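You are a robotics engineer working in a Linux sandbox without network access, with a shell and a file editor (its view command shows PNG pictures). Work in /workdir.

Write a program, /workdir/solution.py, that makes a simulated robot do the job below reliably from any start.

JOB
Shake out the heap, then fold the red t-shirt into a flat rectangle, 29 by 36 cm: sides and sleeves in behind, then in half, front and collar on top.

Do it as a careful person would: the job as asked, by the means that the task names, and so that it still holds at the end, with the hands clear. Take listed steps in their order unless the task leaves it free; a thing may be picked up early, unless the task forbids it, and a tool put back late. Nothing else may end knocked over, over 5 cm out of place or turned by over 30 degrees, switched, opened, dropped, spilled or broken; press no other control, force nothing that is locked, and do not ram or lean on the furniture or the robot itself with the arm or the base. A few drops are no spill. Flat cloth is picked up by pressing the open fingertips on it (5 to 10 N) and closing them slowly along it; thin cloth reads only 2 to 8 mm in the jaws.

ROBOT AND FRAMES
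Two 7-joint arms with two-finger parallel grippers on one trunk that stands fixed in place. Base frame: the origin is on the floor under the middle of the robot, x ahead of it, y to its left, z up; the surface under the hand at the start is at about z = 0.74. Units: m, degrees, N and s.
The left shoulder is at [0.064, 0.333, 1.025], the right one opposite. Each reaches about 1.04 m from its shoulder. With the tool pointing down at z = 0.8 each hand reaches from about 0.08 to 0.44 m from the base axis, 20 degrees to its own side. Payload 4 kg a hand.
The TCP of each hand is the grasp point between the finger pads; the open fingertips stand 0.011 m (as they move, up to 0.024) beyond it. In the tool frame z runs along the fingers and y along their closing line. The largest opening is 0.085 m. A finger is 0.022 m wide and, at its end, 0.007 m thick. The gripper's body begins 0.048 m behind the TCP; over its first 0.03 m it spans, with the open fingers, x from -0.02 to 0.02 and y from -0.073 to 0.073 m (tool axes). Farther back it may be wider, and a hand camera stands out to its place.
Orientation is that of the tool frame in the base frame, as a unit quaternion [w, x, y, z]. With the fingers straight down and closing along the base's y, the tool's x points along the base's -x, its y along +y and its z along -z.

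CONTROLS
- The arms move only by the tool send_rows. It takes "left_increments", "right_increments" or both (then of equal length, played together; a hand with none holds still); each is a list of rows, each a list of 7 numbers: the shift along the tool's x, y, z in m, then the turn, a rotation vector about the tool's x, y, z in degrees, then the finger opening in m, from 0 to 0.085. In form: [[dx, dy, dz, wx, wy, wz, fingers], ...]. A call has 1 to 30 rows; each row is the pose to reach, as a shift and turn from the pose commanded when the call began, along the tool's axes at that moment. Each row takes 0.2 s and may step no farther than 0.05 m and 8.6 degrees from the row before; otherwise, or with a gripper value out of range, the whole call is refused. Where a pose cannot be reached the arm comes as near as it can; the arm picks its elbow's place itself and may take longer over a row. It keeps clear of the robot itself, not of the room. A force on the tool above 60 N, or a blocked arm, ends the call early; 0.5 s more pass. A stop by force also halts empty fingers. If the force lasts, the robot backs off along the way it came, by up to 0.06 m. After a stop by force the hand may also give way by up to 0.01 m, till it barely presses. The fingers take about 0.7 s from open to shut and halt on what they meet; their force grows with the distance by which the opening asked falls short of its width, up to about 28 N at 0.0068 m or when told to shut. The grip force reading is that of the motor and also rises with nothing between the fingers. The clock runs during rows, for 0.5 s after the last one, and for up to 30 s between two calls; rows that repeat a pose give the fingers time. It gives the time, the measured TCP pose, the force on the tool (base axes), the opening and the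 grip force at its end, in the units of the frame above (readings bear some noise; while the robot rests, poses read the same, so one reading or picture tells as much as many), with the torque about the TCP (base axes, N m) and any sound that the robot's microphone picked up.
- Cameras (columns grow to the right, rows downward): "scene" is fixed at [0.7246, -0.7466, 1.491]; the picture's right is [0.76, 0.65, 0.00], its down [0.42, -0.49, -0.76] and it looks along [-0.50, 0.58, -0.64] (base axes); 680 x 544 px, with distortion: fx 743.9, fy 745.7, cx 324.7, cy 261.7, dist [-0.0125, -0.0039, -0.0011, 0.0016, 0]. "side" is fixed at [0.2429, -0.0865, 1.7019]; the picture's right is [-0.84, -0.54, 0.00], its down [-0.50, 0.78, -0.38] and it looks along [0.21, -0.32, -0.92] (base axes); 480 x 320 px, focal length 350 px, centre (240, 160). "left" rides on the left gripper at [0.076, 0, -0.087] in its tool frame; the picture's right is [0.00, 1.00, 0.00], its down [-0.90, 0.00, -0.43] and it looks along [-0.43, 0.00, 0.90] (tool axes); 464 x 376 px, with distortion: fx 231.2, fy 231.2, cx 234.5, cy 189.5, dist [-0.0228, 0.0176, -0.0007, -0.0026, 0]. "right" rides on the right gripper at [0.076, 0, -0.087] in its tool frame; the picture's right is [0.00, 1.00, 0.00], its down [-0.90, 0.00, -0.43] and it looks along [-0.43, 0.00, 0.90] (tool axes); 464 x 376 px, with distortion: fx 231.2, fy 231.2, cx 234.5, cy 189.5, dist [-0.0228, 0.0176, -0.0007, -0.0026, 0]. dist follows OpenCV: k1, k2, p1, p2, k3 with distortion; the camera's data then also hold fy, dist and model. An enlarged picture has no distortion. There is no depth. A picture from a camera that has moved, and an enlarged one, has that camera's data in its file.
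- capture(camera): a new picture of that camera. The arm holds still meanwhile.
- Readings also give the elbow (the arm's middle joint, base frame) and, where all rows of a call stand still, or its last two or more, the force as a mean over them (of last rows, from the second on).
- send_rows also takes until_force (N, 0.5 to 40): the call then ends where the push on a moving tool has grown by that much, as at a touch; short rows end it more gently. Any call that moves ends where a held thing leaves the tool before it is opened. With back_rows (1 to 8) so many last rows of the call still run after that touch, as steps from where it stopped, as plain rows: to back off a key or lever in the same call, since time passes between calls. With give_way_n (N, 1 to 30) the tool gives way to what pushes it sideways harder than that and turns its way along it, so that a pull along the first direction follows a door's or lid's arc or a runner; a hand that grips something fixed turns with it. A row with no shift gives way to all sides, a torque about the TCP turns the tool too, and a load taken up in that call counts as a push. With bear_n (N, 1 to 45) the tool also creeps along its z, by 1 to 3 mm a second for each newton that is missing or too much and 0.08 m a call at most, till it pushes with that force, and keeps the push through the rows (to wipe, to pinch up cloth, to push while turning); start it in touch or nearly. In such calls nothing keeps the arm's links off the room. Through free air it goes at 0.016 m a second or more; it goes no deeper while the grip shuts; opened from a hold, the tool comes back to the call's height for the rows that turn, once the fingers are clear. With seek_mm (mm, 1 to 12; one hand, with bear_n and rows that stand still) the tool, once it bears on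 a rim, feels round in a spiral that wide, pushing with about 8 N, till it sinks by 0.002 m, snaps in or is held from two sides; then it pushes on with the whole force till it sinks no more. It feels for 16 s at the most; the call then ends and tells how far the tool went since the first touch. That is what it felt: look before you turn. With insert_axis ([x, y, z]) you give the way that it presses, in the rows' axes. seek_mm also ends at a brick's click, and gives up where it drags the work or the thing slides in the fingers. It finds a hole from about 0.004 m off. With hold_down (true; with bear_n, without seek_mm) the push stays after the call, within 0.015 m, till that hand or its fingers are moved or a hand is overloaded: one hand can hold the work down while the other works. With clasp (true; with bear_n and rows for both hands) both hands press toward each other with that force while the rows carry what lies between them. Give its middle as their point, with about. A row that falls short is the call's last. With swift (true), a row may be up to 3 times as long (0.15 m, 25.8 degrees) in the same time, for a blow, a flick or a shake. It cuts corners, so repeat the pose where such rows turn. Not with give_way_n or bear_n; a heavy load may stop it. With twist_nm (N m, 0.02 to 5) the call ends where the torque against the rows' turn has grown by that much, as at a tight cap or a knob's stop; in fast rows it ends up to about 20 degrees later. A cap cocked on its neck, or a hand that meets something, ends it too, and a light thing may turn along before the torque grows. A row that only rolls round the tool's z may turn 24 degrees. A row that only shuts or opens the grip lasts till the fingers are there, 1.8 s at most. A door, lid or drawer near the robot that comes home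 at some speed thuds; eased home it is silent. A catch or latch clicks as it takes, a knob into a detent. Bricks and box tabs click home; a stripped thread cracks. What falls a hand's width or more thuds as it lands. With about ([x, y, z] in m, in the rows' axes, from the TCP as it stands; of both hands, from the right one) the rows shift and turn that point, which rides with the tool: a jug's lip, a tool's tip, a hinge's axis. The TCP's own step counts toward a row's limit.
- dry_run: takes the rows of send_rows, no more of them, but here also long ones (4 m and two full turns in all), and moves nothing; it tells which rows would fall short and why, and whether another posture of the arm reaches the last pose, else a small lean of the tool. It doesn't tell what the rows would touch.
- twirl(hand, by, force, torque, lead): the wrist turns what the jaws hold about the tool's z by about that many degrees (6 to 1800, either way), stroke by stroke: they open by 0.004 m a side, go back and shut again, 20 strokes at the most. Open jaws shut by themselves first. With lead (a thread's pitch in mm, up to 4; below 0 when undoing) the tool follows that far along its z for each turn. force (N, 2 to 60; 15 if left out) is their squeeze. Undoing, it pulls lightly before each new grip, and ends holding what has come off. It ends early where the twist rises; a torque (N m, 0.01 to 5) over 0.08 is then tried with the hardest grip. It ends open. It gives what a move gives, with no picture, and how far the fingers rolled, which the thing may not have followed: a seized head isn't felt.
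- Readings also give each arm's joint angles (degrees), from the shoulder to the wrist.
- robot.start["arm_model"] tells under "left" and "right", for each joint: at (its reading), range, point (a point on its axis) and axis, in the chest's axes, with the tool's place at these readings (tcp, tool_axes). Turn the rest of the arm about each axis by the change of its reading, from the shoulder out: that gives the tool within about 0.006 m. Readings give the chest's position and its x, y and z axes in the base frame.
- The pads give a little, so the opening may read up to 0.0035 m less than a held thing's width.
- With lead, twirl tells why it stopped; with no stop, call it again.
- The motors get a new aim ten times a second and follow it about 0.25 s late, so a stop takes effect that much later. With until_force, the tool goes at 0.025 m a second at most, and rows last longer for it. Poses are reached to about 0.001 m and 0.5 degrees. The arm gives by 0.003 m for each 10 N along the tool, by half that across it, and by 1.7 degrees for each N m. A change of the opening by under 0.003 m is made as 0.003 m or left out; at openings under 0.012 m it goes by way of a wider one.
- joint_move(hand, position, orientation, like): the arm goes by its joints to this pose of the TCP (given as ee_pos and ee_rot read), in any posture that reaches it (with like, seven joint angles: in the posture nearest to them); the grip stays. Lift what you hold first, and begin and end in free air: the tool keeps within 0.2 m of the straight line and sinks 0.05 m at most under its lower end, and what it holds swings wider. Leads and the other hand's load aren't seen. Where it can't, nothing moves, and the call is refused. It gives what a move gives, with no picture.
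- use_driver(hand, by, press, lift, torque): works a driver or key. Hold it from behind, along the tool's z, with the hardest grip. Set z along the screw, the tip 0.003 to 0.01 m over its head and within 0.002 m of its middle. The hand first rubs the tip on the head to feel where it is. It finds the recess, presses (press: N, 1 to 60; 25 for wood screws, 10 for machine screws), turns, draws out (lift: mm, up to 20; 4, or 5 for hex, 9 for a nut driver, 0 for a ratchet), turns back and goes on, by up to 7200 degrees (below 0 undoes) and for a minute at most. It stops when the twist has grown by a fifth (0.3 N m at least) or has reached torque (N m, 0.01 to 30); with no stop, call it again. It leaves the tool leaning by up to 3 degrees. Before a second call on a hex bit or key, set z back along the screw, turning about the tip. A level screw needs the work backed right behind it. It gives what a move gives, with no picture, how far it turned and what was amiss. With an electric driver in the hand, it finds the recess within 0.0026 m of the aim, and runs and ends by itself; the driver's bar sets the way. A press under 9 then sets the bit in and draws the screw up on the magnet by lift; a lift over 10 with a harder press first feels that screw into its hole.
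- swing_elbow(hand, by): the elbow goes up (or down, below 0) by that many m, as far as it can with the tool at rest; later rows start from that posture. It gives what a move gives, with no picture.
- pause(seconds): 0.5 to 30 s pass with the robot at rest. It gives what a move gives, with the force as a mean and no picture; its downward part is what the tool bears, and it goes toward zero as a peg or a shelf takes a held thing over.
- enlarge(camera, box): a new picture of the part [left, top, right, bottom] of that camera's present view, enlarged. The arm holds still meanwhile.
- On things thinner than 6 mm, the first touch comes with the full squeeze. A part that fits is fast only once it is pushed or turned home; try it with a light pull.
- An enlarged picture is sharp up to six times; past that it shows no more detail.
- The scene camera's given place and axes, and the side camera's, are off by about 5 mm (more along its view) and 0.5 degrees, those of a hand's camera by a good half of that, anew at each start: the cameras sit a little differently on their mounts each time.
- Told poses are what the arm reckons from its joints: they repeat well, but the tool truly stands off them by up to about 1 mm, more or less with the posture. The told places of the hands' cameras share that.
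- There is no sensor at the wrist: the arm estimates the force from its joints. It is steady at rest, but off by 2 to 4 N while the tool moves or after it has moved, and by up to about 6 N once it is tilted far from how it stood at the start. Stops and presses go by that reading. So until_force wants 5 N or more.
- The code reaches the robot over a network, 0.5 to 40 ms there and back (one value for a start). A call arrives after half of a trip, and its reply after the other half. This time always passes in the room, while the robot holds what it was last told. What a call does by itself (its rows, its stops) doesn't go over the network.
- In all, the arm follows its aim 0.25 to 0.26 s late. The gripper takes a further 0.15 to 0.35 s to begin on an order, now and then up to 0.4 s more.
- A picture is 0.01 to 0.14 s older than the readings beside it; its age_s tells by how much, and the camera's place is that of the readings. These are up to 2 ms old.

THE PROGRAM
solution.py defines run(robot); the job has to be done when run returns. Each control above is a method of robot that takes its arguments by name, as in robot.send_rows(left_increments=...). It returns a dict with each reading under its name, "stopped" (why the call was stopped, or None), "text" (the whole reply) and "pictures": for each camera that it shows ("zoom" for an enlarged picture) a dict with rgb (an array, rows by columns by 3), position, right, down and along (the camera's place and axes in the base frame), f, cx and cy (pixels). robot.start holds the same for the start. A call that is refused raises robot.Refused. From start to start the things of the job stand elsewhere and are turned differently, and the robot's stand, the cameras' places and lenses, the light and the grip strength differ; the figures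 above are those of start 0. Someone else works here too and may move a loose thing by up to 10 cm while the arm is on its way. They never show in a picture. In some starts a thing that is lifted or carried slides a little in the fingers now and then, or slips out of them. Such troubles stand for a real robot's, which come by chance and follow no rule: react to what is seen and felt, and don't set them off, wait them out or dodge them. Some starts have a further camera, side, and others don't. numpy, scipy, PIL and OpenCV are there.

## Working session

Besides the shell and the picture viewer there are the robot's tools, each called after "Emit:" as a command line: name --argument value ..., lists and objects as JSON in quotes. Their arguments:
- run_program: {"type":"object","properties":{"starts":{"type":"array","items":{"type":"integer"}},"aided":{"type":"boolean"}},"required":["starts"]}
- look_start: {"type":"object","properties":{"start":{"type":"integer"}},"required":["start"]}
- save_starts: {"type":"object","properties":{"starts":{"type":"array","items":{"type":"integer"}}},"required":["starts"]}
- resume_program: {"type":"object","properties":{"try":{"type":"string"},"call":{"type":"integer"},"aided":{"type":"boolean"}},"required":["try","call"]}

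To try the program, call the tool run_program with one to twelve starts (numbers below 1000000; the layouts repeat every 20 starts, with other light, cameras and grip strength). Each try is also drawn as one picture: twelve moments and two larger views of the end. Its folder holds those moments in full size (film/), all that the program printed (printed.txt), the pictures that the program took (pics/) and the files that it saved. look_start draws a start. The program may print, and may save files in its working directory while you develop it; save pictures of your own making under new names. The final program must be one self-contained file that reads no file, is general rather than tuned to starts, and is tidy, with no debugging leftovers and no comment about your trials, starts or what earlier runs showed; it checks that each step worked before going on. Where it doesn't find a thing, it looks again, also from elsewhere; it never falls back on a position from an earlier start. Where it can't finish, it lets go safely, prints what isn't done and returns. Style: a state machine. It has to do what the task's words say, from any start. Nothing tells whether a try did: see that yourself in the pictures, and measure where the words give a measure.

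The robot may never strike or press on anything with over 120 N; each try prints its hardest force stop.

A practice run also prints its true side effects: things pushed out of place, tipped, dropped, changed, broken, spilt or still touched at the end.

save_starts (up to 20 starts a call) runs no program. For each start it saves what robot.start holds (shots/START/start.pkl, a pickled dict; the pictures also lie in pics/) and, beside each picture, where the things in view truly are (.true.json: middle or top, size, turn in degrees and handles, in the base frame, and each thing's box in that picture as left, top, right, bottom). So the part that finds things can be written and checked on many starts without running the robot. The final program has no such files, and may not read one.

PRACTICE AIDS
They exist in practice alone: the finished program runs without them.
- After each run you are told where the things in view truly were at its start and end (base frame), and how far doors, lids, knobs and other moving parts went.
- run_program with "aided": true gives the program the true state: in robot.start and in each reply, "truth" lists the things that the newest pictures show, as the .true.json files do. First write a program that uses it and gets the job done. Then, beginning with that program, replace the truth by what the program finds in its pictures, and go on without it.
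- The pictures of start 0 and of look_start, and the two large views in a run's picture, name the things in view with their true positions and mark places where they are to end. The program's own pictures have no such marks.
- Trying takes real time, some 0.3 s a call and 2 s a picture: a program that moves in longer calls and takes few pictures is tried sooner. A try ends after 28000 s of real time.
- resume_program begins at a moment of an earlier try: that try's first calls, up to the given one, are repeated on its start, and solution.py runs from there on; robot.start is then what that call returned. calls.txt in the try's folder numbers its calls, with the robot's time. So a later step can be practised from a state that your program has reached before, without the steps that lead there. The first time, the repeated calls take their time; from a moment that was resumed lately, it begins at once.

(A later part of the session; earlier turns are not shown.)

```bash
cd /workdir; sed -n 420,660p dev/core.py; cat dev/dbg.py dev/x1.py dev/tops.py dev/sheet.py
```

```text
        arms, high, low = self.arms, {}, {}
        for hand in hands:
            position, rotation = arms.position(hand), arms.rotation(hand)
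            fingers = rotation.apply([0, 0, 1])
            axis = np.cross(fingers, [0, 0, -1])
            flick = Rotation.from_rotvec(20 * axis / np.linalg.norm(axis), degrees=True)
            high[hand] = Goal(position, rotation)
            low[hand] = Goal(position + HAND_LENGTH * (flick.apply(fingers) - fingers), flick * rotation)
        arms.move(*[low, high] * 3, pace=3)
        return arms.holding(hands)

    def shake_and_trail(self, hand):
        """Hang the shirt from one hand, shake it and trail it along the table; the view of it."""
        arms, side, other = self.arms, SIDE[hand], OTHER[hand]
        start, end = (-0.40, 0.43) if hand == "left" else (0.28, -0.60)
        arms.move({hand: free_goal(hand, 0.47 + 1j * (arms.point(hand).imag / 2 - 0.05 * side), 1.2, 20),
                   other: park_goal(other)},
                  {hand: free_goal(hand, 0.45 - 0.16j * side, 1.64, 90)}, pace=2)
        if not (arms.holding([hand]) and self.shake([hand])):
            return None
        watch = 0.33 + 1j * (start + 0.15 * side)
        heading = np.sqrt(outward(other, watch))
        arrived = arms.move({hand: free_goal(hand, 0.47 + 1j * start, 1.53, 90)},
                            {hand: free_goal(hand, 0.47 + 1j * (start + 0.3 * side), 1.33, 55)},
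                            {hand: free_goal(hand, 0.47 + 1j * end, TABLE_Z + 0.06),
                             other: Goal(xyz(watch, 1.3), tool(heading, 30 * heading))}, pace=2)
        return View([arms.picture(other)]) if arrived and arms.holding([hand]) else None

    def pinch_pair(self, first, second):
        """Pinch two points with the ridges in line; each camera's side for the lay, or None."""
        points = share_out(first, second)
        ridge = unit(points["left"] - points["right"])
        signs = {hand: easy_heading(hand, [(points[hand], ridge), (0.5 + 0.28j * SIDE[hand], 1j)]) for hand in HANDS}
        held = self.pinch(points, {hand: signs[hand] * ridge for hand in HANDS})
        return {hand: signs[hand] * 1j for hand in HANDS} if held else None

    def shake_and_lay(self, headings, drop, far, widest):
        """Lift the shirt with both hands, pull it taut, shake it and lay it away from the robot."""
        arms = self.arms

        def both(x, z, pitch):
            goals = {}
            for hand in HANDS:
                position = np.array([x, MID_Y + SIDE[hand] * span / 2, z])
                goals[hand] = Goal(position, tool(headings[hand], easy_lean(hand, position, pitch)))
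            return goals

        span, top = arms.span() - 0.02, TABLE_Z + drop + 0.12
        arms.move({hand: arms.shifted(hand, rise=0.06) for hand in HANDS}, both(0.5, 1.0, 10), both(0.47, top, 65), pace=2)
        if not arms.holding():
            return False
        arms.move({hand: arms.shifted(hand, 0.5j * SIDE[hand] * max(0.02, widest - span)) for hand in HANDS}, until_force=6)
        span = arms.span() - 0.015
        arms.move(both(0.47, top, 65), pace=2)
        if not (arms.holding() and self.shake(HANDS)):
            return False
        arrived = arms.move(both(0.24, top - 0.06, 45), both(0.24, TABLE_Z + drop, 45),
                            both((0.24 + far) / 2, TABLE_Z + drop * 0.54, 25), both(far, TABLE_Z + 0.04, 0), pace=2)
        if not (arrived and arms.holding()):
            return False
        self.release()
        return True

    def fold(self, points, targets, headings, leans, height):
        """Carry two pinched points over in an arc and leave them at their targets."""
        arms = self.arms
        if not self.pinch(points, headings, leans):
            return False
        legs = []
        for angle in np.linspace(0, np.pi, 9)[1:]:
            leg, part = {}, (1 - np.cos(angle)) / 2
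            for hand in HANDS:
                way = targets[hand] - points[hand]
                z = TABLE_Z + 0.026 + part * height + 0.36 * abs(way) * np.sin(angle)
                position = xyz(points[hand] + part * way, z)
                leg[hand] = Goal(position, tool(headings[hand], easy_lean(hand, position, leans[hand])))
            legs.append(leg)
        if not (arms.move(*legs) and arms.holding()):
            return False
        self.release(wipe=0.04 * unit(targets["left"] - points["left"]))
        return True

    def put_down(self):
        """Lay whatever is held on the middle of the table and let go."""
        arms = self.arms
        hands = [hand for hand in HANDS if arms.holding([hand])]
        if hands and max(arms.position(hand)[2] for hand in hands) > TABLE_Z + 0.12:
            width = min(arms.span(), 0.5) / 2 * (len(hands) - 1)
            goals = {hand: park_goal(hand) for hand in HANDS}
            goals.update({hand: free_goal(hand, 0.6 + 1j * SIDE[hand] * width, TABLE_Z + 0.1) for hand in hands})
            arms.move(goals, pace=2)
        arms.move({hand: Goal(opening=PINCH) for hand in HANDS})


# ---------------------------------------------------------------- the job

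class Job:
    """The state machine: each state acts, checks and returns the next state."""

    def __init__(self, robot):
        self.hands = Handling(robot)
        self.arms = self.hands.arms
        self.shakes = 0
        self.halved = False
        self.view = self.shirt = None

    def begin(self):
        for hand in HANDS:
            self.arms.joint_move(hand, look_goal(hand))
        return self.survey

    def survey(self):
        self.view = self.hands.look()
        self.shirt = Shirt(self.view)
        if self.view.area < 0.15:
            return self.shake_out
        if self.shirt.misfit > 0.0031:
            return self.open_halves if self.halved else self.shake_out
        self.halved = False
        _, span, misfit = self.shirt.hem_corner(self.shirt.near)
        if self.shirt.face_up and self.view.area > 0.28 and span > 0.68 and misfit < 0.008:
            return self.fold_first_side
        return self.spread

    def recover(self):
        self.hands.put_down()
        return self.survey

    def shake_out(self):
        """Pass from tip to tip until the hands hold two opposite corners, and lay the shirt out."""
        self.shakes += 1
        tip = self.view.extreme(np.exp(2.4j * self.shakes))
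        hand = "left" if tip.imag > -0.2 else "right"
        if not self.hands.pinch_tip(hand, self.view, tip):
            return self.recover
        for turn in range(4):
            view = self.hands.shake_and_trail(hand)
            if view is None or view.area < 0.02:
                return self.recover
            if not self.hands.pinch_tip(OTHER[hand], view, view.farthest(self.arms.point(hand))):
                return self.recover
            if self.arms.span() > 0.66 or turn == 3:
                break
            self.hands.release([hand])
            hand = OTHER[hand]
        headings = {hand: unit(flat(self.arms.rotation(hand).apply([1, 0, 0]))) for hand in HANDS}
        headings = {hand: 1j if heading.imag > 0 else -1j for hand, heading in headings.items()}
        self.halved = self.hands.shake_and_lay(headings, 0.48, 0.72, 0.85)
        return self.survey if self.halved else self.recover

    def open_halves(self):
        """Open a shirt doubled from corner to corner by its free tip and the closer of these."""
        view, self.halved = self.view, False
        tip = view.extreme(-1)
        corner = min((view.extreme(0.5 + 0.87j * side) for side in (1, -1)), key=lambda end: abs(end - tip))
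        headings = self.hands.pinch_pair(*(point + 0.022 * view.inward(point) for point in (tip, corner)))
        return self.survey if headings and self.hands.shake_and_lay(headings, 0.62, 0.85, 0.75) else self.recover

    def spread(self):
        """Turn the shirt over by the shoulder and the hem corner of its near side."""
        shirt, side = self.shirt, self.shirt.near
        corner = shirt.hem_corner(side)[0]
        seam = shirt.shoulder(SEAM.imag, side)
        headings = self.hands.pinch_pair(seam + 0.022 * unit(corner - seam), corner + 0.025 * self.view.inward(corner))
        return self.survey if headings and self.hands.shake_and_lay(headings, 0.58, 0.83, 0.68) else self.recover

    def fold_first_side(self):
        """Turn the shirt face down by its fold line, so that this side falls in behind."""
        shirt, side = self.shirt, self.shirt.near
        corner = shirt.hem_corner(side)[0]
        top = shirt.shoulder(FOLDED_WIDTH / 2, side)
        hem = self.view.nearest(corner - 1j * side * shirt.up * (HEM_CORNER.imag - FOLDED_WIDTH / 2))
        along = unit(hem - top)
        headings = self.hands.pinch_pair(top + 0.022 * along, hem - 0.018 * along)
        if headings and self.hands.shake_and_lay(headings, 0.51, 0.75, 0.68):
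            return self.fold_second_side
        return self.recover

    def fold_second_side(self):
        view = self.view = self.hands.look()
        shirt = self.shirt = Shirt(view)
        side = shirt.near
        corner, cuff = shirt.hem_corner(side)[0], shirt.cuff(side)
        own = shirt.own(view.edge)
        far = view.edge[(side * own.imag < -0.05) & (own.real < -0.12) & (own.real > -0.55)]
        slope, offset = np.polyfit(far.imag, far.real, 1)
        along = unit(slope + 1j)
        across = -1j * along
        line = offset - FOLDED_WIDTH * across
        points = share_out(cuff + 0.025 * view.inward(cuff), corner + 0.025 * view.inward(corner))
        targets = {hand: mirror(point, line, along) - 0.025 * across for hand, point in points.items()}
        headings = {hand: along * easy_heading(hand, [(points[hand], along), (targets[hand], along)]) for hand in HANDS}
        if not self.hands.fold(points, targets, headings, dict.fromkeys(HANDS, 0j), 0.016):
            return self.recover
        return self.fold_in_half

    def fold_in_half(self):
        view = self.view = self.hands.look()
        (_, _), (width, length), angle = cv2.minAreaRect(np.c_[view.edge.real, view.edge.imag].astype(np.float32))
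        up = np.exp(1j * np.radians(angle + 90 * (length > width)))
        up *= np.sign(dot(up, self.shirt.up))
        own = view.edge / up
        body = own[abs(own.real - own.real.mean()) < 0.25]
        middle = (np.median(body.imag[body.imag > body.imag.mean()]) + np.median(body.imag[body.imag < body.imag.mean()])) / 2
        collar = own.real[abs(own.imag - middle) < 0.1].max()
        pinches = []
        for across in (middle - self.GRIP, middle + self.GRIP):
            edge = own.real[abs(own.imag - across) < 0.01].max()
            pinches.append(up * (edge - 0.017 + 1j * across))
        near, far = sorted(pinches, key=lambda point: point.real)
        far_hand = "left" if far.imag > 0 else "right"
        points = {far_hand: far, OTHER[far_hand]: near}
        line = up * (collar - (FOLDED_LENGTH - 0.01))
        targets = {hand: mirror(point, line, 1j * up) + 0.04 * up for hand, point in points.items()}
        heading = unit(far - near)
        leans = {far_hand: 0j, OTHER[far_hand]: 18 * heading}
        if not self.hands.fold(points, targets, dict.fromkeys(HANDS, heading), leans, 0.025):
            return self.recover
        return self.inspect

    GRIP = 0.112

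    def inspect(self):
        self.view = self.hands.look()
        return None


def run(robot):
    job = Job(robot)
    state = job.begin
    while state:
        state = state()


# ================================================================ DEV ONLY
import os, sys, time, pickle
np.set_printoptions(precision=3, suppress=True)
_LOG = open('log.txt', 'w') if 'runs' in os.getcwd() else sys.stdout
_print = print
def print(*a, **k): _print(*a, file=_LOG, flush=True)
START = int(''.join(c for c in os.getcwd().split('start')[-1].split('_')[0] if c.isdigit()) or 0) if 'start' in os.getcwd() else 0
class D: n = 0; calls = 0; state = ''; views = 0; last = None; arms = None
def cell(p): q = (MAP_CORNER - p) / CELL; return int(round(q.imag)), int(round(q.real))
def truth():
    t = [t for t in D.arms.reading.get('truth', []) if 'own_corners' in t]
    return t[0] if t else None
_call = Arms.call
def call(self, control, **a):
    D.arms = self; t = self.reading['t']; w = time.time(); D.calls += 1
    try: r = _call(self, control, **a)
    except Exception as e: print('REFUSED', control, e); raise
    who = [sys._getframe(2).f_code.co_name]
    if control in ('send_rows', 'joint_move'):
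        hs = [h for h in HANDS if h + '_increments' in a or a.get('hand') == h]; L = self.reading
        print(f"#{D.calls} {who[0]}/{control[0]}{len(a.get(hs[0]+'_increments', []))} {L['t']-t:.1f}s r{time.time()-w:.0f} t{L['t']}", *[f"|{h[0]} {np.round(L[h+'_ee_pos'],3)} F{np.round(L[h+'_force']).astype(int).tolist()} o{L[h+'_opening']*1000:.1f} q{np.round(L[h+'_joint angles']).astype(int).tolist()}".replace(', ', ',') for h in hs])
        if r['stopped']: print('   STOP', r['stopped'][:110])
        for l in r['text'].split('\n'):
            if 'short' in l or 'sound' in l: print('   TEXT', l[:300])
    elif control == 'dry_run':
        if 'short' in r['text']: print('   DRY', r['text'][:200])
    elif control in ('capture', 'enlarge'):
        D.n += 1; p = r['pictures'][a['camera'] if control == 'capture' else 'zoom']
        pickle.dump(dict(pic=p, rep={k: v for k, v in r.items() if k != 'pictures'}), open(f"snap_{D.n:03d}_{a['camera']}_{D.state if control == 'capture' else 'zoom'}.pkl", 'wb'))
    return r
Arms.call = call
def save_top():
    cv2.imwrite(D.name, D.last)
_view = View.__init__
def view(self, *a, **k):
    _view(self, *a, **k)
    if D.arms is None: return
    im = self.image[..., ::-1].copy(); t = truth(); D.views += 1
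    if t:
        for n, c in zip('HhSsN', t['own_corners'] + [t['neck']]):
            u, v = cell(c[0] + 1j * c[1]); cv2.circle(im, (u, v), 2, (255, 255, 0), -1); cv2.putText(im, n, (u + 4, v), 0, 0.5, (255, 255, 0), 1)
        print('   TRUTH', t['own_corners'], 'neck', t['neck'], 'open', t['lies_open'], 'top', t['top_z'])
    D.last = im; D.name = f'top_{D.views:02d}_{D.state}.jpg'; save_top()
    if self.area > 0:
        rect = cv2.minAreaRect(np.c_[self.edge.real, self.edge.imag].astype(np.float32))
        s = Shirt(self); c = s.hem_corner(s.near)
        print(f'   VIEW {D.views} call {D.calls} area {self.area:.3f} rect {np.round(sorted(rect[1]),3)} fill {self.area/rect[1][0]/rect[1][1]:.2f} collar {s.misfit*1000:.1f} up {np.degrees(np.angle(s.up)):.0f} face {s.face_up} hem {c[1]:.3f} {c[2]*1000:.1f}')
View.__init__ = view
_pinch = Handling.pinch
def pinch(self, points, headings, *a, **k):
    if D.last is not None:
        for h, p in points.items():
            cv2.line(D.last, cell(p - 0.011 * headings[h]), cell(p + 0.011 * headings[h]), (0, 255, 0), 2); cv2.putText(D.last, h[0], cell(p + 0.02), 0, 0.5, (0, 255, 0), 1)
        save_top()
    return _pinch(self, points, headings, *a, **k)
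Handling.pinch = pinch
def drive(job, state, limit=14, tmax=330):
    t0 = job.arms.reading['t']
    for _ in range(limit):
        D.state = state.__name__; print('STATE', D.state)
        state = state()
        if not state or job.arms.reading['t'] - t0 > tmax: break
def closeups(job):
    for h in HANDS:
        p = job.arms.picture(h); c = job.view.cloth.mean(); u, v = project(p, xyz(c, 0.76)[None]); u, v = int(u[0]), int(v[0])
        r = job.arms.call('enlarge', camera=h, box=[max(0, u - 100), max(0, v - 81), min(464, u + 100), min(376, v + 81)])
        cv2.imwrite(f'end_{h}.jpg', r['pictures']['zoom']['rgb'][..., ::-1])
    cv2.imwrite('end_scene.jpg', job.arms.picture('scene')['rgb'][..., ::-1])
def run(robot):
    job = Job(robot); Job.GRIP = 0.112 if START % 2 else 0.097
    drive(job, job.begin, 16, 260); closeups(job)
import sys, glob, cv2, numpy as np, re
pre=sys.argv[1]; w=int(sys.argv[2]); pat=sys.argv[3] if len(sys.argv)>3 else ''; sel=sys.argv[4:] 
ds=sorted(glob.glob(f'/workdir/runs/{pre}_*'),key=lambda d:d)
if sel: ds=[d for d in ds if d.split('start')[-1] in sel]
per=2000//w; rows=[]
for d in ds:
    r=[]
    for f in sorted(glob.glob(d+'/top_*.jpg')):
        if not re.search(pat,f.split('/')[-1]): continue
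        im=cv2.imread(f)[20:460,90:600]; im=cv2.resize(im,(w,int(w*440/510)),interpolation=cv2.INTER_AREA)
        cv2.putText(im,d.split('/')[-1].replace('start','')+' '+f.split('/')[-1][4:-4],(3,14),0,0.45,(255,255,255),1,cv2.LINE_AA); r.append(im)
    if r: rows.append(r)
n=max(map(len,rows))
if 2*n<=per:
    k=per//n; rows=[r+[np.zeros_like(r[0])]*(n-len(r)) for r in rows]; rows=[sum(rows[i:i+k],[]) for i in range(0,len(rows),k)]
rows=[r[i:i+per] for r in rows for i in range(0,len(r),per)]; n=max(map(len,rows))
cv2.imwrite('/workdir/view/a.jpg',np.vstack([np.hstack(r+[np.zeros_like(r[0])]*(n-len(r))) for r in rows]))
import sys, cv2, numpy as np, os
out=sys.argv[1]; nc=int(sys.argv[2]); w=int(sys.argv[3]); fs=sys.argv[4:]
h=int(w*0.81); ims=[]
for f in fs:
    im=cv2.imread(f); k=min(w/im.shape[1],h/im.shape[0]); im=cv2.resize(im,None,fx=k,fy=k,interpolation=cv2.INTER_AREA if k<1 else cv2.INTER_CUBIC)
    c=np.zeros((h,w,3),np.uint8); c[:im.shape[0],:im.shape[1]]=im[:h,:w]
    cv2.putText(c,'/'.join(f.split('/')[-2:])[-46:].replace('snap_','').replace('.jpg',''),(4,14),0,0.45,(0,255,255),1); ims.append(c)
while len(ims)%nc: ims.append(np.zeros((h,w,3),np.uint8))
cv2.imwrite(out,np.vstack([np.hstack(ims[i:i+nc]) for i in range(0,len(ims),nc)]))
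```

```bash
cd /workdir; ls runs/008_start1 runs/008_start1/film | head -80; cut -c1-220 runs/008_start1/log.txt | tail -130
```

```text
runs/008_start1:
calls.txt
film
film.png
log.txt
pics
printed.txt
snap_001_left_survey.pkl
snap_002_right_survey.pkl
snap_003_right_shake_out.pkl
snap_004_left_shake_out.pkl
snap_005_left_survey.pkl
snap_006_right_survey.pkl
snap_007_left_survey.pkl
snap_008_right_survey.pkl
snap_009_right_shake_out.pkl
snap_010_left_survey.pkl
snap_011_right_survey.pkl
snap_012_left_survey.pkl
snap_013_right_survey.pkl
snap_014_left_fold_second_side.pkl
snap_015_right_fold_second_side.pkl
snap_016_left_fold_in_half.pkl
snap_017_right_fold_in_half.pkl
snap_018_left_fold_in_half.pkl
solution.py
top_01_survey.jpg
top_02_shake_out.jpg
top_03_shake_out.jpg
top_04_survey.jpg
top_05_survey.jpg
top_06_shake_out.jpg
top_07_survey.jpg
top_08_survey.jpg
top_09_fold_second_side.jpg
top_10_fold_in_half.jpg

runs/008_start1/film:
00_0s.png
01_23s.png
02_40s.png
03_53s.png
04_72s.png
05_91s.png
06_113s.png
07_139s.png
08_175s.png
09_198s.png
10_234s.png
11_274s.png
#2 begin/j0 6.9s r5 t16.2 |r [ 0.36 -0.18  1.38] F[1,-1,-2] o85.3 q[8,-6,-25,54,10,103,-20]
STATE survey
#3 look/s2 0.9s r2 t17.1 |l [0.36 0.14 1.38] F[-1,-2,0] o85.3 q[15,-2,-30,52,17,104,-29] |r [ 0.359 -0.18   1.38 ] F[1,0,-2] o85.3 q[8,-6,-25,55,10,103,-21]
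   TRUTH [[0.363, -0.125, 0.742], [0.395, -0.145, 0.742], [0.36, -0.254, 0.76], [0.372, -0.211, 0.743]] neck [0.511, -0.165, 0.829] open 0.11 top 0.887
   VIEW 1 call 5 area 0.040 rect [0.224 0.231] fill 0.78 collar 5.9 up -57 face False hem 0.000 4.2
STATE shake_out
#6 pinch/s10 2.8s r7 t19.9 |l [ 0.371 -0.078  0.771] F[0,-2,1] o45.5 q[36,50,-28,91,30,46,-32] |r [ 0.252 -0.68   1.2  ] F[2,-1,0] o85.3 q[-22,-4,36,85,4,78,-4]
#7 pinch/s4 2.9s r33 t22.8 |l [ 0.371 -0.079  0.769] F[1,-1,8] o6.0 q[36,50,-28,91,30,46,-31]
#8 shake_and_trail/s10 2.6s r35 t25.4 |l [ 0.45  -0.162  1.635] F[1,-2,-2] o5.7 q[30,14,-39,38,28,43,-11] |r [ 0.251 -0.68   1.2  ] F[1,0,0] o85.3 q[-22,-4,36,85,5,78,-4]
#9 shake/s6 2.8s r27 t28.2 |l [ 0.45  -0.162  1.636] F[0,0,-1] o5.7 q[38,12,-23,39,16,41,-7]
#10 shake_and_trail/s17 4.0s r49 t32.2 |l [0.471 0.432 0.8  ] F[-1,-2,0] o5.2 q[-8,36,9,110,-10,35,10] |r [ 0.332 -0.25   1.302] F[1,0,-1] o85.3 q[1,-21,-11,81,-1,89,-5]
   TRUTH [[0.472, 0.392, 0.772], [0.507, 0.106, 0.742], [0.478, -0.082, 0.741], [0.456, 0.17, 0.746]] neck [0.52, -0.043, 0.772] open 0.23 top 0.812
   VIEW 2 call 11 area 0.080 rect [0.201 0.542] fill 0.74 collar 3.5 up -171 face False hem 0.000 19.5
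#12 pinch/s9 2.4s r21 t34.6 |r [ 0.473 -0.052  0.771] F[1,0,1] o45.2 q[24,46,-15,95,16,40,46]
#13 pinch/s4 2.5s r33 t37.1 |r [ 0.475 -0.052  0.768] F[3,2,7] o6.8 q[24,46,-15,95,16,40,46]
#14 release/s1 1.3s r16 t38.4 |l [0.471 0.431 0.801] F[0,-2,-1] o35.1 q[-8,35,9,110,-10,35,9]
#15 release/s4 1.4s r20 t39.8 |l [0.472 0.432 0.891] F[0,-2,0] o35.1 q[-6,26,11,105,-6,50,6]
#16 shake_and_trail/s12 3.0s r42 t42.8 |l [0.25  0.679 1.2  ] F[-1,-2,-2] o85.3 q[-23,-4,34,85,5,78,-4] |r [0.45  0.158 1.636] F[0,1,-2] o6.0 q[43,11,-15,39,11,42,-4]
#17 shake/s6 2.6s r26 t45.4 |r [0.45  0.158 1.636] F[0,1,-4] o6.0 q[42,11,-16,39,11,41,-5]
#18 shake_and_trail/s16 4.5s r51 t49.9 |l [0.332 0.132 1.3  ] F[-1,-2,1] o85.3 q[1,-14,-29,77,0,87,-13] |r [ 0.48  -0.594  0.798] F[2,0,0] o5.2 q[-11,46,35,96,-34,49,28]
   TRUTH [[0.503, 0.11, 0.752], [0.533, -0.165, 0.757], [0.454, -0.572, 0.766], [0.539, -0.086, 0.741]] neck [0.399, -0.411, 0.742] open 0.29 top 0.799
   VIEW 3 call 19 area 0.097 rect [0.182 0.742] fill 0.72 collar 2.9 up 15 face False hem 0.000 17.4
#20 pinch/s8 3.1s r31 t53.0 |l [0.498 0.079 0.771] F[0,-2,0] o45.2 q[16,48,-21,94,22,43,39]
#21 pinch/s4 6.1s r59 t59.1 |l [0.5   0.078 0.766] F[2,-2,7] o7.3 q[17,48,-21,94,23,41,39]
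#22 shake_and_lay/s9 3.6s r48 t62.7 |l [0.475 0.302 1.336] F[-1,-4,-1] o3.9 q[-19,-25,-14,103,-14,37,100] |r [ 0.469 -0.349  1.339] F[0,0,-3] o5.2 q[80,40,160,105,-78,90,-25]
#23 shake_and_lay/s3 3.4s r38 t66.1 |l [0.474 0.359 1.336] F[-2,-7,-2] o3.9 q[-12,-24,0,104,-18,37,111] |r [ 0.47  -0.406  1.338] F[1,4,-4] o5.2 q[76,32,157,104,-77,89,-18]
   STOP stopped in row 3 (right hand): the force on the tool changed by as much as was asked; the commanded pose now l
#24 shake_and_lay/s1 0.7s r8 t66.8 |l [0.47  0.356 1.34 ] F[-1,-5,-3] o3.9 q[-12,-25,0,104,-19,37,110] |r [ 0.47  -0.396  1.341] F[1,4,-4] o5.2 q[77,34,158,104,-78,89,-20]
#25 shake/s6 2.7s r37 t69.5 |l [0.47  0.356 1.338] F[0,-6,-2] o3.9 q[1,-25,6,104,-5,36,98] |r [ 0.469 -0.397  1.34 ] F[1,3,-4] o4.7 q[76,35,158,104,-77,90,-20]
#26 shake_and_lay/s14 2.7s r28 t72.2 |l [0.241 0.355 1.219] F[-1,-4,1] o3.9 q[2,-32,23,101,-13,92,107] |r [ 0.242 -0.394  1.226] F[0,2,-2] o4.7 q[78,27,176,101,-35,118,-5]
   TEXT right hand out of reach, approached as far as the arm can: row 6 (row 6: joint 3, 6 at its end (1 is at the shoulder); short by 0.007 m and 3.0 degrees)
#27 shake_and_lay/s8 2.9s r52 t75.1 |l [0.72  0.357 0.78 ] F[0,-5,0] o3.9 q[0,62,6,52,-6,66,95] |r [ 0.72  -0.396  0.78 ] F[-1,1,1] o4.7 q[16,76,74,53,-70,86,-56]
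#28 release/s1 2.1s r29 t77.2 |l [0.72  0.359 0.783] F[1,-2,-1] o35.1 q[0,62,6,52,-6,66,95] |r [ 0.719 -0.397  0.779] F[0,-1,1] o34.8 q[16,77,74,52,-70,86,-56]
#29 release/s4 1.3s r16 t78.5 |l [0.72  0.359 0.872] F[0,-3,0] o35.1 q[-1,57,6,46,-5,77,95] |r [ 0.719 -0.396  0.869] F[2,1,-1] o34.8 q[15,70,78,47,-67,95,-59]
STATE survey
#30 look/s9 4.2s r16 t82.7 |l [0.363 0.137 1.379] F[0,-2,-1] o85.3 q[38,-1,-10,51,20,106,-31] |r [ 0.36  -0.18   1.379] F[1,0,0] o85.3 q[120,21,140,57,-28,108,10]
#31 look/j0 8.1s r12 t90.8 |r [ 0.361 -0.18   1.38 ] F[1,0,-1] o85.3 q[7,-6,-25,55,10,103,-20]
   TRUTH [[0.739, 0.339, 0.745], [0.45, 0.011, 0.755], [0.71, -0.372, 0.789], [0.317, 0.069, 0.741]] neck [0.456, -0.282, 0.742] open 0.58 top 0.795
   VIEW 4 call 33 area 0.194 rect [0.429 0.742] fill 0.61 collar 0.9 up -137 face False hem 0.726 15.7
STATE spread
#34 pinch/s11 3.7s r17 t94.5 |l [0.73  0.307 0.771] F[0,-2,0] o45.2 q[5,65,8,48,-7,67,-46] |r [ 0.368 -0.089  0.771] F[1,0,0] o45.2 q[24,39,-19,116,24,29,-13]
#35 pinch/s4 6.1s r114 t100.6 |l [0.732 0.306 0.766] F[0,-2,7] o4.4 q[5,65,8,49,-8,66,-46] |r [ 0.369 -0.087  0.766] F[1,1,7] o4.7 q[26,39,-18,116,25,28,-14]
#36 shake_and_lay/s10 3.2s r66 t103.8 |l [0.474 0.237 1.435] F[-1,-3,-3] o3.9 q[39,-17,2,81,38,62,-127] |r [ 0.473 -0.28   1.436] F[2,1,-4] o3.9 q[-32,-23,-21,82,-19,54,99]
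#37 shake_and_lay/s2 3.1s r56 t106.9 |l [0.474 0.3   1.435] F[-1,-1,-2] o4.4 q[40,-21,12,83,33,58,-118] |r [ 0.473 -0.343  1.436] F[1,-1,-1] o0.0 q[-26,-21,-8,83,-22,54,108]
   STOP stopped in row 2 (right hand): the held thing left the tool; the commanded pose is now the measured one
#38 shake_and_lay/s1 0.7s r12 t107.6 |l [0.47  0.294 1.439] F[-1,-2,-1] o4.4 q[39,-21,10,83,34,59,-119] |r [ 0.47  -0.334  1.44 ] F[1,-1,-3] o0.0 q[-27,-22,-10,83,-22,54,107]
STATE recover
#39 put_down/s10 5.4s r109 t113.0 |l [ 0.601 -0.     0.842] F[0,-2,-2] o3.9 q[28,55,-9,58,8,68,-4] |r [ 0.252 -0.68   1.2  ] F[1,0,0] o85.3 q[-95,-2,-32,84,-1,78,2]
#40 put_down/s1 2.6s r54 t115.6 |l [ 0.6   -0.001  0.841] F[1,-2,-2] o45.2 q[28,55,-9,58,8,68,-4] |r [ 0.251 -0.68   1.2  ] F[1,0,0] o45.2 q[-95,-2,-32,84,-1,78,2]
STATE survey
#41 look/s9 3.1s r5 t118.7 |l [0.361 0.137 1.38 ] F[1,-1,0] o85.3 q[37,-1,-11,51,19,106,-31] |r [ 0.362 -0.182  1.381] F[2,0,0] o84.8 q[-79,-25,-43,54,-41,113,16]
   TRUTH [[0.624, -0.024, 0.755], [0.482, 0.183, 0.815], [0.576, 0.3, 0.741], [0.452, 0.241, 0.797]] neck [0.477, 0.235, 0.743] open 0.17 top 0.843
   VIEW 5 call 43 area 0.055 rect [0.214 0.359] fill 0.72 collar 5.0 up -136 face True hem 0.000 12.4
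STATE shake_out
#44 pinch/s10 3.4s r14 t122.1 |l [ 0.577 -0.01   0.772] F[0,-2,1] o45.2 q[28,58,-10,66,10,57,33] |r [ 0.248 -0.679  1.2  ] F[1,1,-1] o84.8 q[-96,-2,-32,84,-2,78,2]
#45 pinch/s4 6.1s r83 t128.2 |l [ 0.578 -0.011  0.77 ] F[0,-4,7] o6.0 q[29,58,-10,66,10,57,33]
#46 shake_and_trail/s11 2.8s r39 t131.0 |l [ 0.455 -0.162  1.636] F[-1,-1,-4] o5.2 q[44,12,-13,38,10,42,-4] |r [ 0.25 -0.68  1.2 ] F[1,-1,0] o84.8 q[-95,-2,-32,84,-1,78,1]
#47 shake/s6 3.4s r34 t134.4 |l [ 0.455 -0.162  1.635] F[0,-2,-2] o5.2 q[44,12,-13,39,10,41,-4]
#48 shake_and_trail/s17 4.8s r59 t139.2 |l [0.47  0.43  0.802] F[0,-4,0] o5.2 q[0,36,19,111,-19,36,18] |r [ 0.33 -0.25  1.3 ] F[2,1,-2] o84.8 q[-71,-32,-24,82,-39,105,38]
   TRUTH [[0.492, 0.459, 0.76], [0.504, 0.112, 0.793], [0.509, -0.26, 0.749], [0.462, -0.022, 0.758]] neck [0.466, -0.165, 0.756] open 0.27 top 0.813
   VIEW 6 call 49 area 0.088 rect [0.194 0.721] fill 0.63 collar 4.2 up -167 face False hem 0.000 13.5
#50 pinch/s9 4.5s r43 t143.7 |r [ 0.509 -0.234  0.771] F[2,0,0] o44.7 q[-16,52,-46,102,50,48,38]
#51 pinch/s4 2.7s r27 t146.4 |r [ 0.51  -0.233  0.768] F[1,-1,6] o6.0 q[-16,52,-45,103,50,47,38]
#52 shake_and_lay/s10 6.4s r64 t152.8 |l [0.472 0.302 1.338] F[0,-3,-2] o4.7 q[37,-26,11,105,41,44,-129] |r [ 0.475 -0.342  1.336] F[-1,0,-2] o5.2 q[-56,-28,-20,103,-53,52,137]
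#53 shake_and_lay/s3 3.4s r27 t156.2 |l [0.472 0.363 1.337] F[-1,-5,-2] o4.7 q[42,-31,22,105,39,43,-120] |r [ 0.477 -0.402  1.336] F[1,2,-4] o5.2 q[-54,-23,-12,102,-54,53,145]
   STOP stopped in row 3 (left hand): the force on the tool changed by as much as was asked; the commanded pose now li
#54 shake_and_lay/s1 0.7s r5 t156.9 |l [0.47  0.356 1.34 ] F[0,-4,-1] o4.7 q[41,-30,20,104,39,43,-120] |r [ 0.47  -0.396  1.34 ] F[1,0,-3] o5.2 q[-54,-24,-12,103,-54,54,144]
#55 shake/s6 2.9s r46 t159.8 |l [0.47  0.355 1.339] F[-2,-5,-2] o4.7 q[41,-30,20,104,39,44,-121] |r [ 0.469 -0.397  1.339] F[1,1,-4] o5.2 q[-54,-24,-12,103,-54,54,144]
#56 shake_and_lay/s14 5.3s r84 t165.1 |l [0.722 0.356 0.782] F[0,-5,0] o4.7 q[1,62,10,52,-10,66,-83] |r [ 0.724 -0.395  0.782] F[1,3,0] o5.2 q[-12,64,-18,50,18,68,87]
#57 release/s1 2.0s r25 t167.1 |l [0.72  0.357 0.783] F[2,0,-1] o34.8 q[1,62,10,52,-9,66,-83] |r [ 0.723 -0.396  0.783] F[1,1,0] o35.1 q[-12,64,-18,50,18,68,87]
#58 release/s4 1.3s r3 t168.4 |l [0.72  0.357 0.873] F[0,-2,0] o34.8 q[1,57,10,46,-9,77,-83] |r [ 0.722 -0.396  0.873] F[1,1,-1] o35.1 q[-12,59,-19,44,17,78,89]
STATE survey
#59 look/s9 3.7s r4 t172.1 |l [0.361 0.138 1.38 ] F[-2,-2,-2] o85.3 q[34,-2,-13,51,19,106,-31] |r [ 0.363 -0.18   1.381] F[1,-1,-1] o85.3 q[-37,-10,-52,53,-3,103,-10]
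   TRUTH [[0.701, 0.363, 0.742], [0.576, 0.093, 0.742], [0.725, -0.421, 0.752], [0.362, 0.102, 0.741]] neck [0.495, -0.247, 0.742] open 0.57 top 0.776
   VIEW 7 call 61 area 0.190 rect [0.392 0.772] fill 0.63 collar 1.5 up -139 face False hem 0.718 5.9
STATE spread
#62 pinch/s10 2.9s r6 t175.0 |l [0.71  0.332 0.773] F[0,-3,2] o45.2 q[3,61,8,56,-8,63,-47] |r [ 0.408 -0.048  0.771] F[1,0,-1] o45.2 q[11,50,-44,105,48,46,-29]
#63 pinch/s4 6.1s r70 t181.1 |l [0.712 0.33  0.767] F[0,-3,6] o6.0 q[3,62,8,57,-8,61,-47] |r [ 0.409 -0.047  0.766] F[1,1,7] o3.9 q[12,51,-43,105,49,44,-30]
#64 shake_and_lay/s10 3.0s r39 t184.1 |l [0.473 0.211 1.436] F[-1,-2,-2] o5.7 q[44,-15,1,79,43,65,-132] |r [ 0.471 -0.25   1.436] F[2,0,-3] o3.6 q[-68,26,-146,80,77,89,35]
#65 shake_and_lay/s3 3.4s r24 t187.5 |l [0.474 0.27  1.435] F[1,-6,-2] o5.7 q[45,-20,10,82,39,61,-124] |r [ 0.47  -0.312  1.437] F[2,2,-3] o3.6 q[-72,34,-151,82,79,91,40]
   STOP stopped in row 2 (left hand): the force on the tool changed by as much as was asked; the commanded pose now li
#66 shake_and_lay/s1 0.7s r5 t188.2 |l [0.47  0.265 1.441] F[1,-4,-2] o5.7 q[44,-19,8,82,40,62,-126] |r [ 0.471 -0.305  1.441] F[-1,2,-3] o3.6 q[-71,32,-150,81,79,91,40]
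#67 shake/s6 2.6s r20 t190.8 |l [0.47  0.265 1.439] F[-2,-4,-3] o5.2 q[42,-19,7,82,40,61,-126] |r [ 0.47  -0.304  1.44 ] F[0,1,-3] o3.6 q[-72,32,-150,81,79,91,40]
#68 shake_and_lay/s15 3.0s r23 t193.8 |l [0.256 0.264 1.385] F[0,-5,-2] o5.2 q[-8,-16,-24,56,6,117,-102] |r [ 0.283 -0.304  1.39 ] F[3,2,-1] o3.1 q[-123,16,-152,53,13,118,71]
   TEXT left hand out of reach, approached as far as the arm can: row 4 (row 4: joint 6 at its end (1 is at the shoulder); short by 0.016 m and 3.0 degrees)
   TEXT right hand out of reach, approached as far as the arm can: row 4 (row 4: joint 6 at its end (1 is at the shoulder); short by 0.043 m and 10.0 degrees)
#69 shake_and_lay/s12 3.9s r31 t197.7 |l [0.827 0.264 0.777] F[-1,-4,0] o5.2 q[1,72,-12,32,10,64,-97] |r [ 0.83  -0.305  0.78 ] F[1,3,0] o3.6 q[-172,-75,-140,30,-40,70,101]
#70 release/s1 2.0s r15 t199.7 |l [0.826 0.266 0.776] F[1,-2,0] o35.1 q[1,72,-12,32,10,64,-97] |r [ 0.83  -0.304  0.781] F[1,1,0] o35.6 q[-171,-74,-140,30,-40,70,101]
#71 release/s4 1.5s r10 t201.2 |l [0.827 0.265 0.867] F[0,-3,0] o35.1 q[2,69,-11,23,9,76,-96] |r [ 0.83  -0.305  0.871] F[2,0,0] o35.6 q[-173,-70,-138,22,-40,81,98]
STATE survey
#72 look/s9 1.6s r6 t202.8 |l [0.745 0.249 0.993] F[2,-4,-8] o84.8 q[1,49,-15,44,12,77,-91] |r [ 0.746 -0.29   1.008] F[0,0,-1] o84.8 q[-164,-51,-134,44,-39,83,95]
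   STOP stopped in row 4 (right hand): the force on the tool passed its limit at 60 N (the readings are from after the
#73 look/j0 3.8s r4 t206.6 |l [0.36 0.14 1.38] F[-1,-3,2] o85.3 q[10,-2,-35,51,17,105,-29]
#74 look/j0 2.0s r3 t208.6 |r [ 0.736 -0.284  1.001] F[2,0,-1] o80.9 q[-161,-50,-132,48,-38,80,96]
   STOP stopped (right hand): the arm was blocked; the commanded pose is now the measured one
   TRUTH [[0.837, 0.276, 0.768], [0.423, 0.272, 0.742], [0.406, -0.248, 0.741], [0.721, -0.226, 0.747]] neck [0.656, -0.37, 0.742] open 0.85 top 0.768
   VIEW 8 call 76 area 0.299 rect [0.51  0.675] fill 0.87 collar 2.3 up -85 face True hem 0.716 2.2
STATE fold_first_side
#77 pinch/s9 3.3s r5 t211.9 |l [0.487 0.247 0.77 ] F[1,-2,0] o45.2 q[2,41,-13,108,16,33,62] |r [ 0.507 -0.347  0.77 ] F[1,0,0] o44.7 q[-159,-47,-140,105,-42,44,135]
#78 pinch/s4 6.1s r51 t218.0 |l [0.488 0.247 0.767] F[0,-2,6] o4.4 q[2,41,-13,108,16,32,62] |r [ 0.508 -0.346  0.766] F[1,1,8] o5.2 q[-160,-47,-140,105,-43,43,135]
#79 shake_and_lay/s8 3.5s r31 t221.5 |l [0.473 0.264 1.366] F[-1,-3,-2] o3.9 q[-10,-24,-16,97,3,40,80] |r [ 0.472 -0.306  1.365] F[2,0,-4] o3.1 q[-128,26,-159,98,46,50,51]
#80 shake_and_lay/s2 2.7s r20 t224.2 |l [0.473 0.305 1.365] F[0,-5,-2] o3.9 q[-2,-24,-5,99,0,40,88] |r [ 0.472 -0.346  1.365] F[2,6,-3] o3.1 q[-125,30,-153,98,45,50,57]
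   STOP stopped in row 2 (right hand): the force on the tool changed by as much as was asked; the commanded pose now l
#81 shake_and_lay/s1 0.7s r5 t224.9 |l [0.471 0.299 1.371] F[-1,-3,-1] o3.9 q[-5,-24,-8,97,2,41,85] |r [ 0.47 -0.34  1.37] F[1,5,-3] o3.1 q[-127,29,-155,98,46,51,56]
#82 shake/s6 2.9s r26 t227.8 |l [0.47 0.3  1.37] F[0,-5,-3] o3.9 q[-5,-24,-8,97,2,42,85] |r [ 0.47 -0.34  1.37] F[0,2,-4] o3.1 q[-127,29,-155,98,46,51,56]
#83 shake_and_lay/s13 6.2s r48 t234.0 |l [0.757 0.298 0.783] F[0,-5,-1] o3.9 q[1,69,-7,37,7,73,85] |r [ 0.751 -0.337  0.78 ] F[1,1,0] o3.1 q[-11,73,-41,38,40,78,77]
#84 release/s1 2.1s r14 t236.1 |l [0.756 0.298 0.784] F[0,-2,-1] o34.8 q[1,68,-7,38,7,73,85] |r [ 0.75  -0.339  0.782] F[1,0,1] o35.1 q[-11,73,-41,38,40,78,77]
#85 release/s4 1.4s r11 t237.5 |l [0.756 0.298 0.874] F[0,-2,0] o34.8 q[1,64,-7,30,7,85,86] |r [ 0.75  -0.338  0.872] F[2,1,0] o35.1 q[-10,68,-41,31,37,88,80]
STATE fold_second_side
#86 look/s9 4.0s r4 t241.5 |l [0.363 0.139 1.381] F[1,-1,-1] o84.8 q[25,-1,-22,50,18,106,-30] |r [ 0.36  -0.177  1.379] F[1,-1,-1] o85.3 q[-42,-12,-52,54,-7,103,-8]
   TRUTH [[0.415, 0.287, 0.741], [0.707, 0.294, 0.747], [0.563, -0.233, 0.749], [0.308, -0.203, 0.741]] neck [0.624, -0.362, 0.742] open 0.76 top 0.764
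   VIEW 9 call 88 area 0.261 rect [0.492 0.669] fill 0.79 collar 4.1 up -110 face False hem 0.696 5.3
#89 pinch/s9 4.3s r10 t245.8 |l [0.425 0.266 0.77 ] F[0,-2,0] o44.7 q[7,36,-4,121,5,24,77] |r [ 0.311 -0.178  0.77 ] F[2,0,-1] o45.2 q[15,34,-22,134,41,19,16]
#90 pinch/s4 3.3s r28 t249.1 |l [0.426 0.266 0.767] F[-1,-1,7] o4.4 q[7,36,-4,121,5,23,77] |r [ 0.312 -0.178  0.766] F[3,2,7] o5.2 q[16,34,-20,134,42,17,15]
#91 fold/s16 4.5s r37 t253.6 |l [0.535 0.266 0.779] F[2,-2,1] o4.4 q[4,43,-5,99,5,39,79] |r [ 0.628 -0.186  0.778] F[2,1,1] o5.2 q[-2,58,-32,73,32,58,53]
#92 release/s1 1.2s r9 t254.8 |l [0.535 0.266 0.779] F[2,-2,1] o35.6 q[4,43,-5,99,5,39,79] |r [ 0.629 -0.186  0.778] F[2,0,0] o35.1 q[-2,58,-32,73,32,58,53]
#93 release/s5 1.6s r9 t256.4 |l [0.587 0.265 0.869] F[-1,-2,-1] o35.6 q[4,40,-5,83,4,57,81] |r [ 0.68  -0.186  0.868] F[2,0,1] o35.1 q[0,58,-34,53,28,76,61]
STATE fold_in_half
#94 look/s8 3.3s r6 t259.7 |l [0.359 0.14  1.38 ] F[-1,-1,0] o85.3 q[24,-2,-23,52,18,105,-30] |r [ 0.36  -0.178  1.38 ] F[1,0,-1] o85.3 q[-23,-8,-45,54,2,102,-14]
   TRUTH [[0.557, 0.279, 0.761], [0.696, 0.294, 0.747], [0.554, -0.229, 0.745], [0.645, -0.204, 0.768]] neck [0.616, -0.357, 0.742] open 0.55 top 0.772
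   VIEW 10 call 96 area 0.184 rect [0.289 0.665] fill 0.96 collar 4.7 up -14 face False hem 0.000 1.6
#97 pinch/s11 3.3s r7 t263.0 |l [ 0.506 -0.327  0.77 ] F[0,-3,4] o45.2 q[61,76,-20,33,51,63,-82] |r [ 0.738 -0.338  0.771] F[2,0,-1] o45.2 q[-10,69,-29,44,29,72,-13]
#98 pinch/s4 2.3s r20 t265.3 |l [ 0.51  -0.326  0.77 ] F[0,0,7] o1.6 q[61,76,-19,33,51,63,-82] |r [ 0.74  -0.338  0.768] F[0,1,8] o3.6 q[-10,70,-29,44,29,71,-13]
#99 fold/s22 5.4s r55 t270.7 |l [0.518 0.258 0.785] F[0,-1,0] o1.3 q[4,36,-10,120,52,11,-59] |r [0.744 0.262 0.784] F[1,0,0] o3.6 q[39,79,-22,29,40,38,-62]
#100 release/s1 1.3s r13 t272.0 |l [0.518 0.257 0.786] F[1,-1,0] o35.1 q[4,36,-10,120,52,11,-59] |r [0.743 0.261 0.782] F[1,1,-1] o34.3 q[39,79,-22,29,41,38,-63]
#101 release/s5 1.1s r10 t273.1 |l [0.519 0.298 0.786] F[0,-2,0] o35.1 q[-4,36,-11,121,52,10,-54] |r [0.742 0.296 0.782] F[1,0,-1] o34.8 q[45,90,-25,2,37,51,-52]
   TEXT right hand out of reach, approached as far as the arm can: row 2 (row 2: joint 4 at its end (1 is at the shoulder); short by 0.005 m and 0.0 degrees)
#102 release/s3 0.9s r7 t274.0 |l [0.518 0.301 0.816] F[0,-3,-1] o35.1 q[-11,33,-21,120,48,17,-48] |r [0.74  0.299 0.801] F[1,0,-2] o34.8 q[45,88,-25,2,36,52,-52]
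   TEXT right hand out of reach, approached as far as the arm can: row 1 (row 1: joint 4 at its end (1 is at the shoulder); short by 0.011 m and 0.0 degrees)
REFUSED enlarge 733 is not a number from 0 to 464
```

View /workdir/runs/008_start1/film.png

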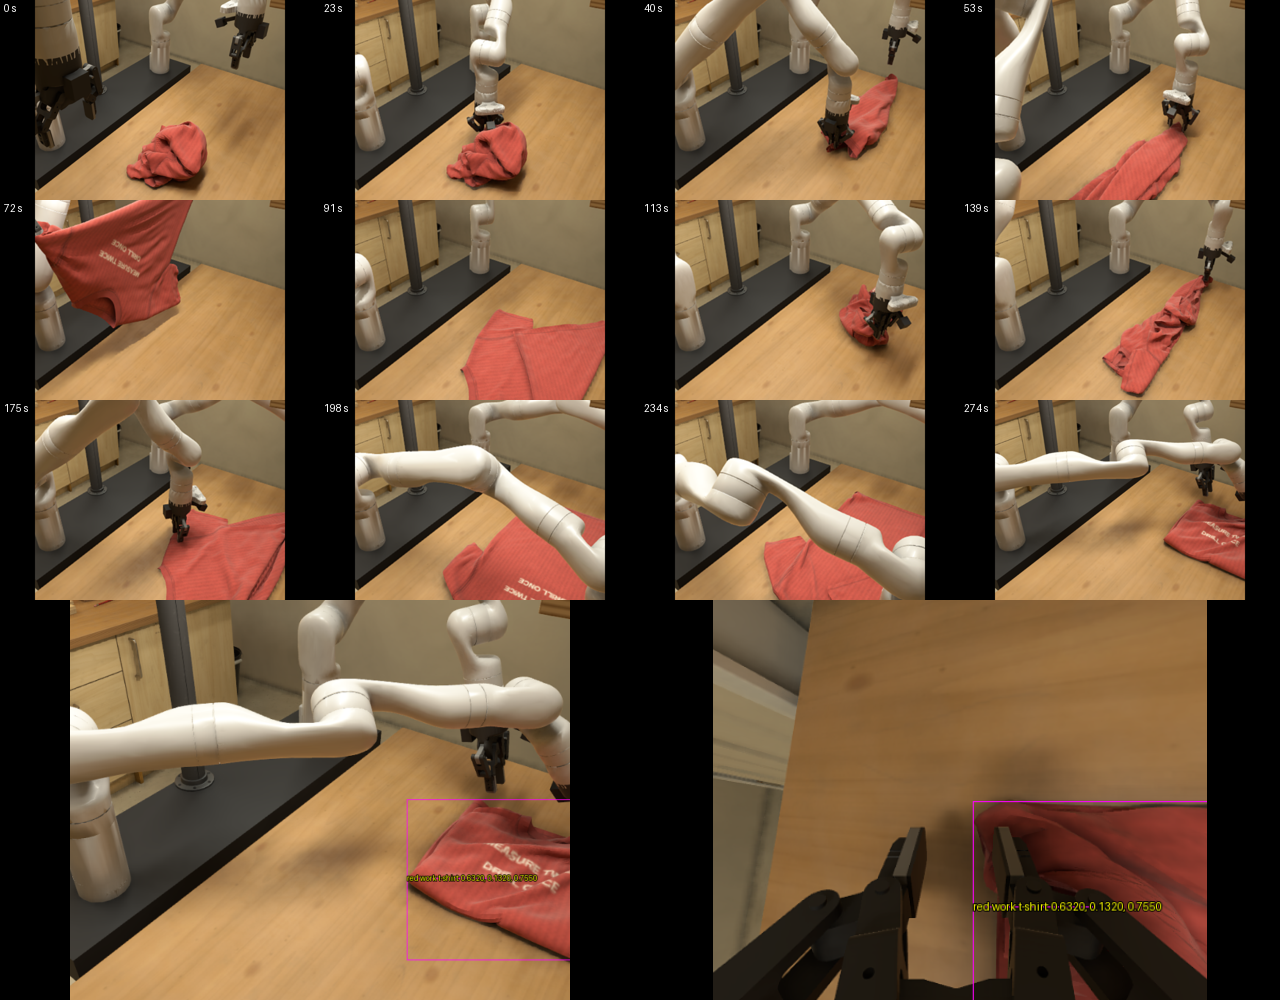

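```bash
cd /workdir; cat runs/008_start1/printed.txt | tail -20 | cut -c1-600; python3 dev/tops.py 008 400 'survey|fold' 1 3; tail -5 runs/008_start1/calls.txt
```

```text
  File "<frozen runpy>", line 203, in _run_module_as_main
  File "<frozen runpy>", line 88, in _run_code
  File "solution.py", line 724, in run
    drive(job, job.begin, 16, 260); closeups(job)
                                    ~~~~~~~~^^^^^
  File "solution.py", line 719, in closeups
    r = job.arms.call('enlarge', camera=h, box=[max(0, u - 100), max(0, v - 81), min(464, u + 100), min(376, v + 81)])
  File "solution.py", line 669, in call
    try: r = _call(self, control, **a)
             ~~~~~^^^^^^^^^^^^^^^^^^^^
  File "solution.py", line 249, in call
    reply = getattr(self.robot, control)(**arguments)
           ~~~~~~~~~~~~^^
Refused: 733 is not a number from 0 to 464
99 270.7 s send_rows
100 272.0 s send_rows
101 273.1 s send_rows
102 274.0 s send_rows
103 274.0 s capture
```

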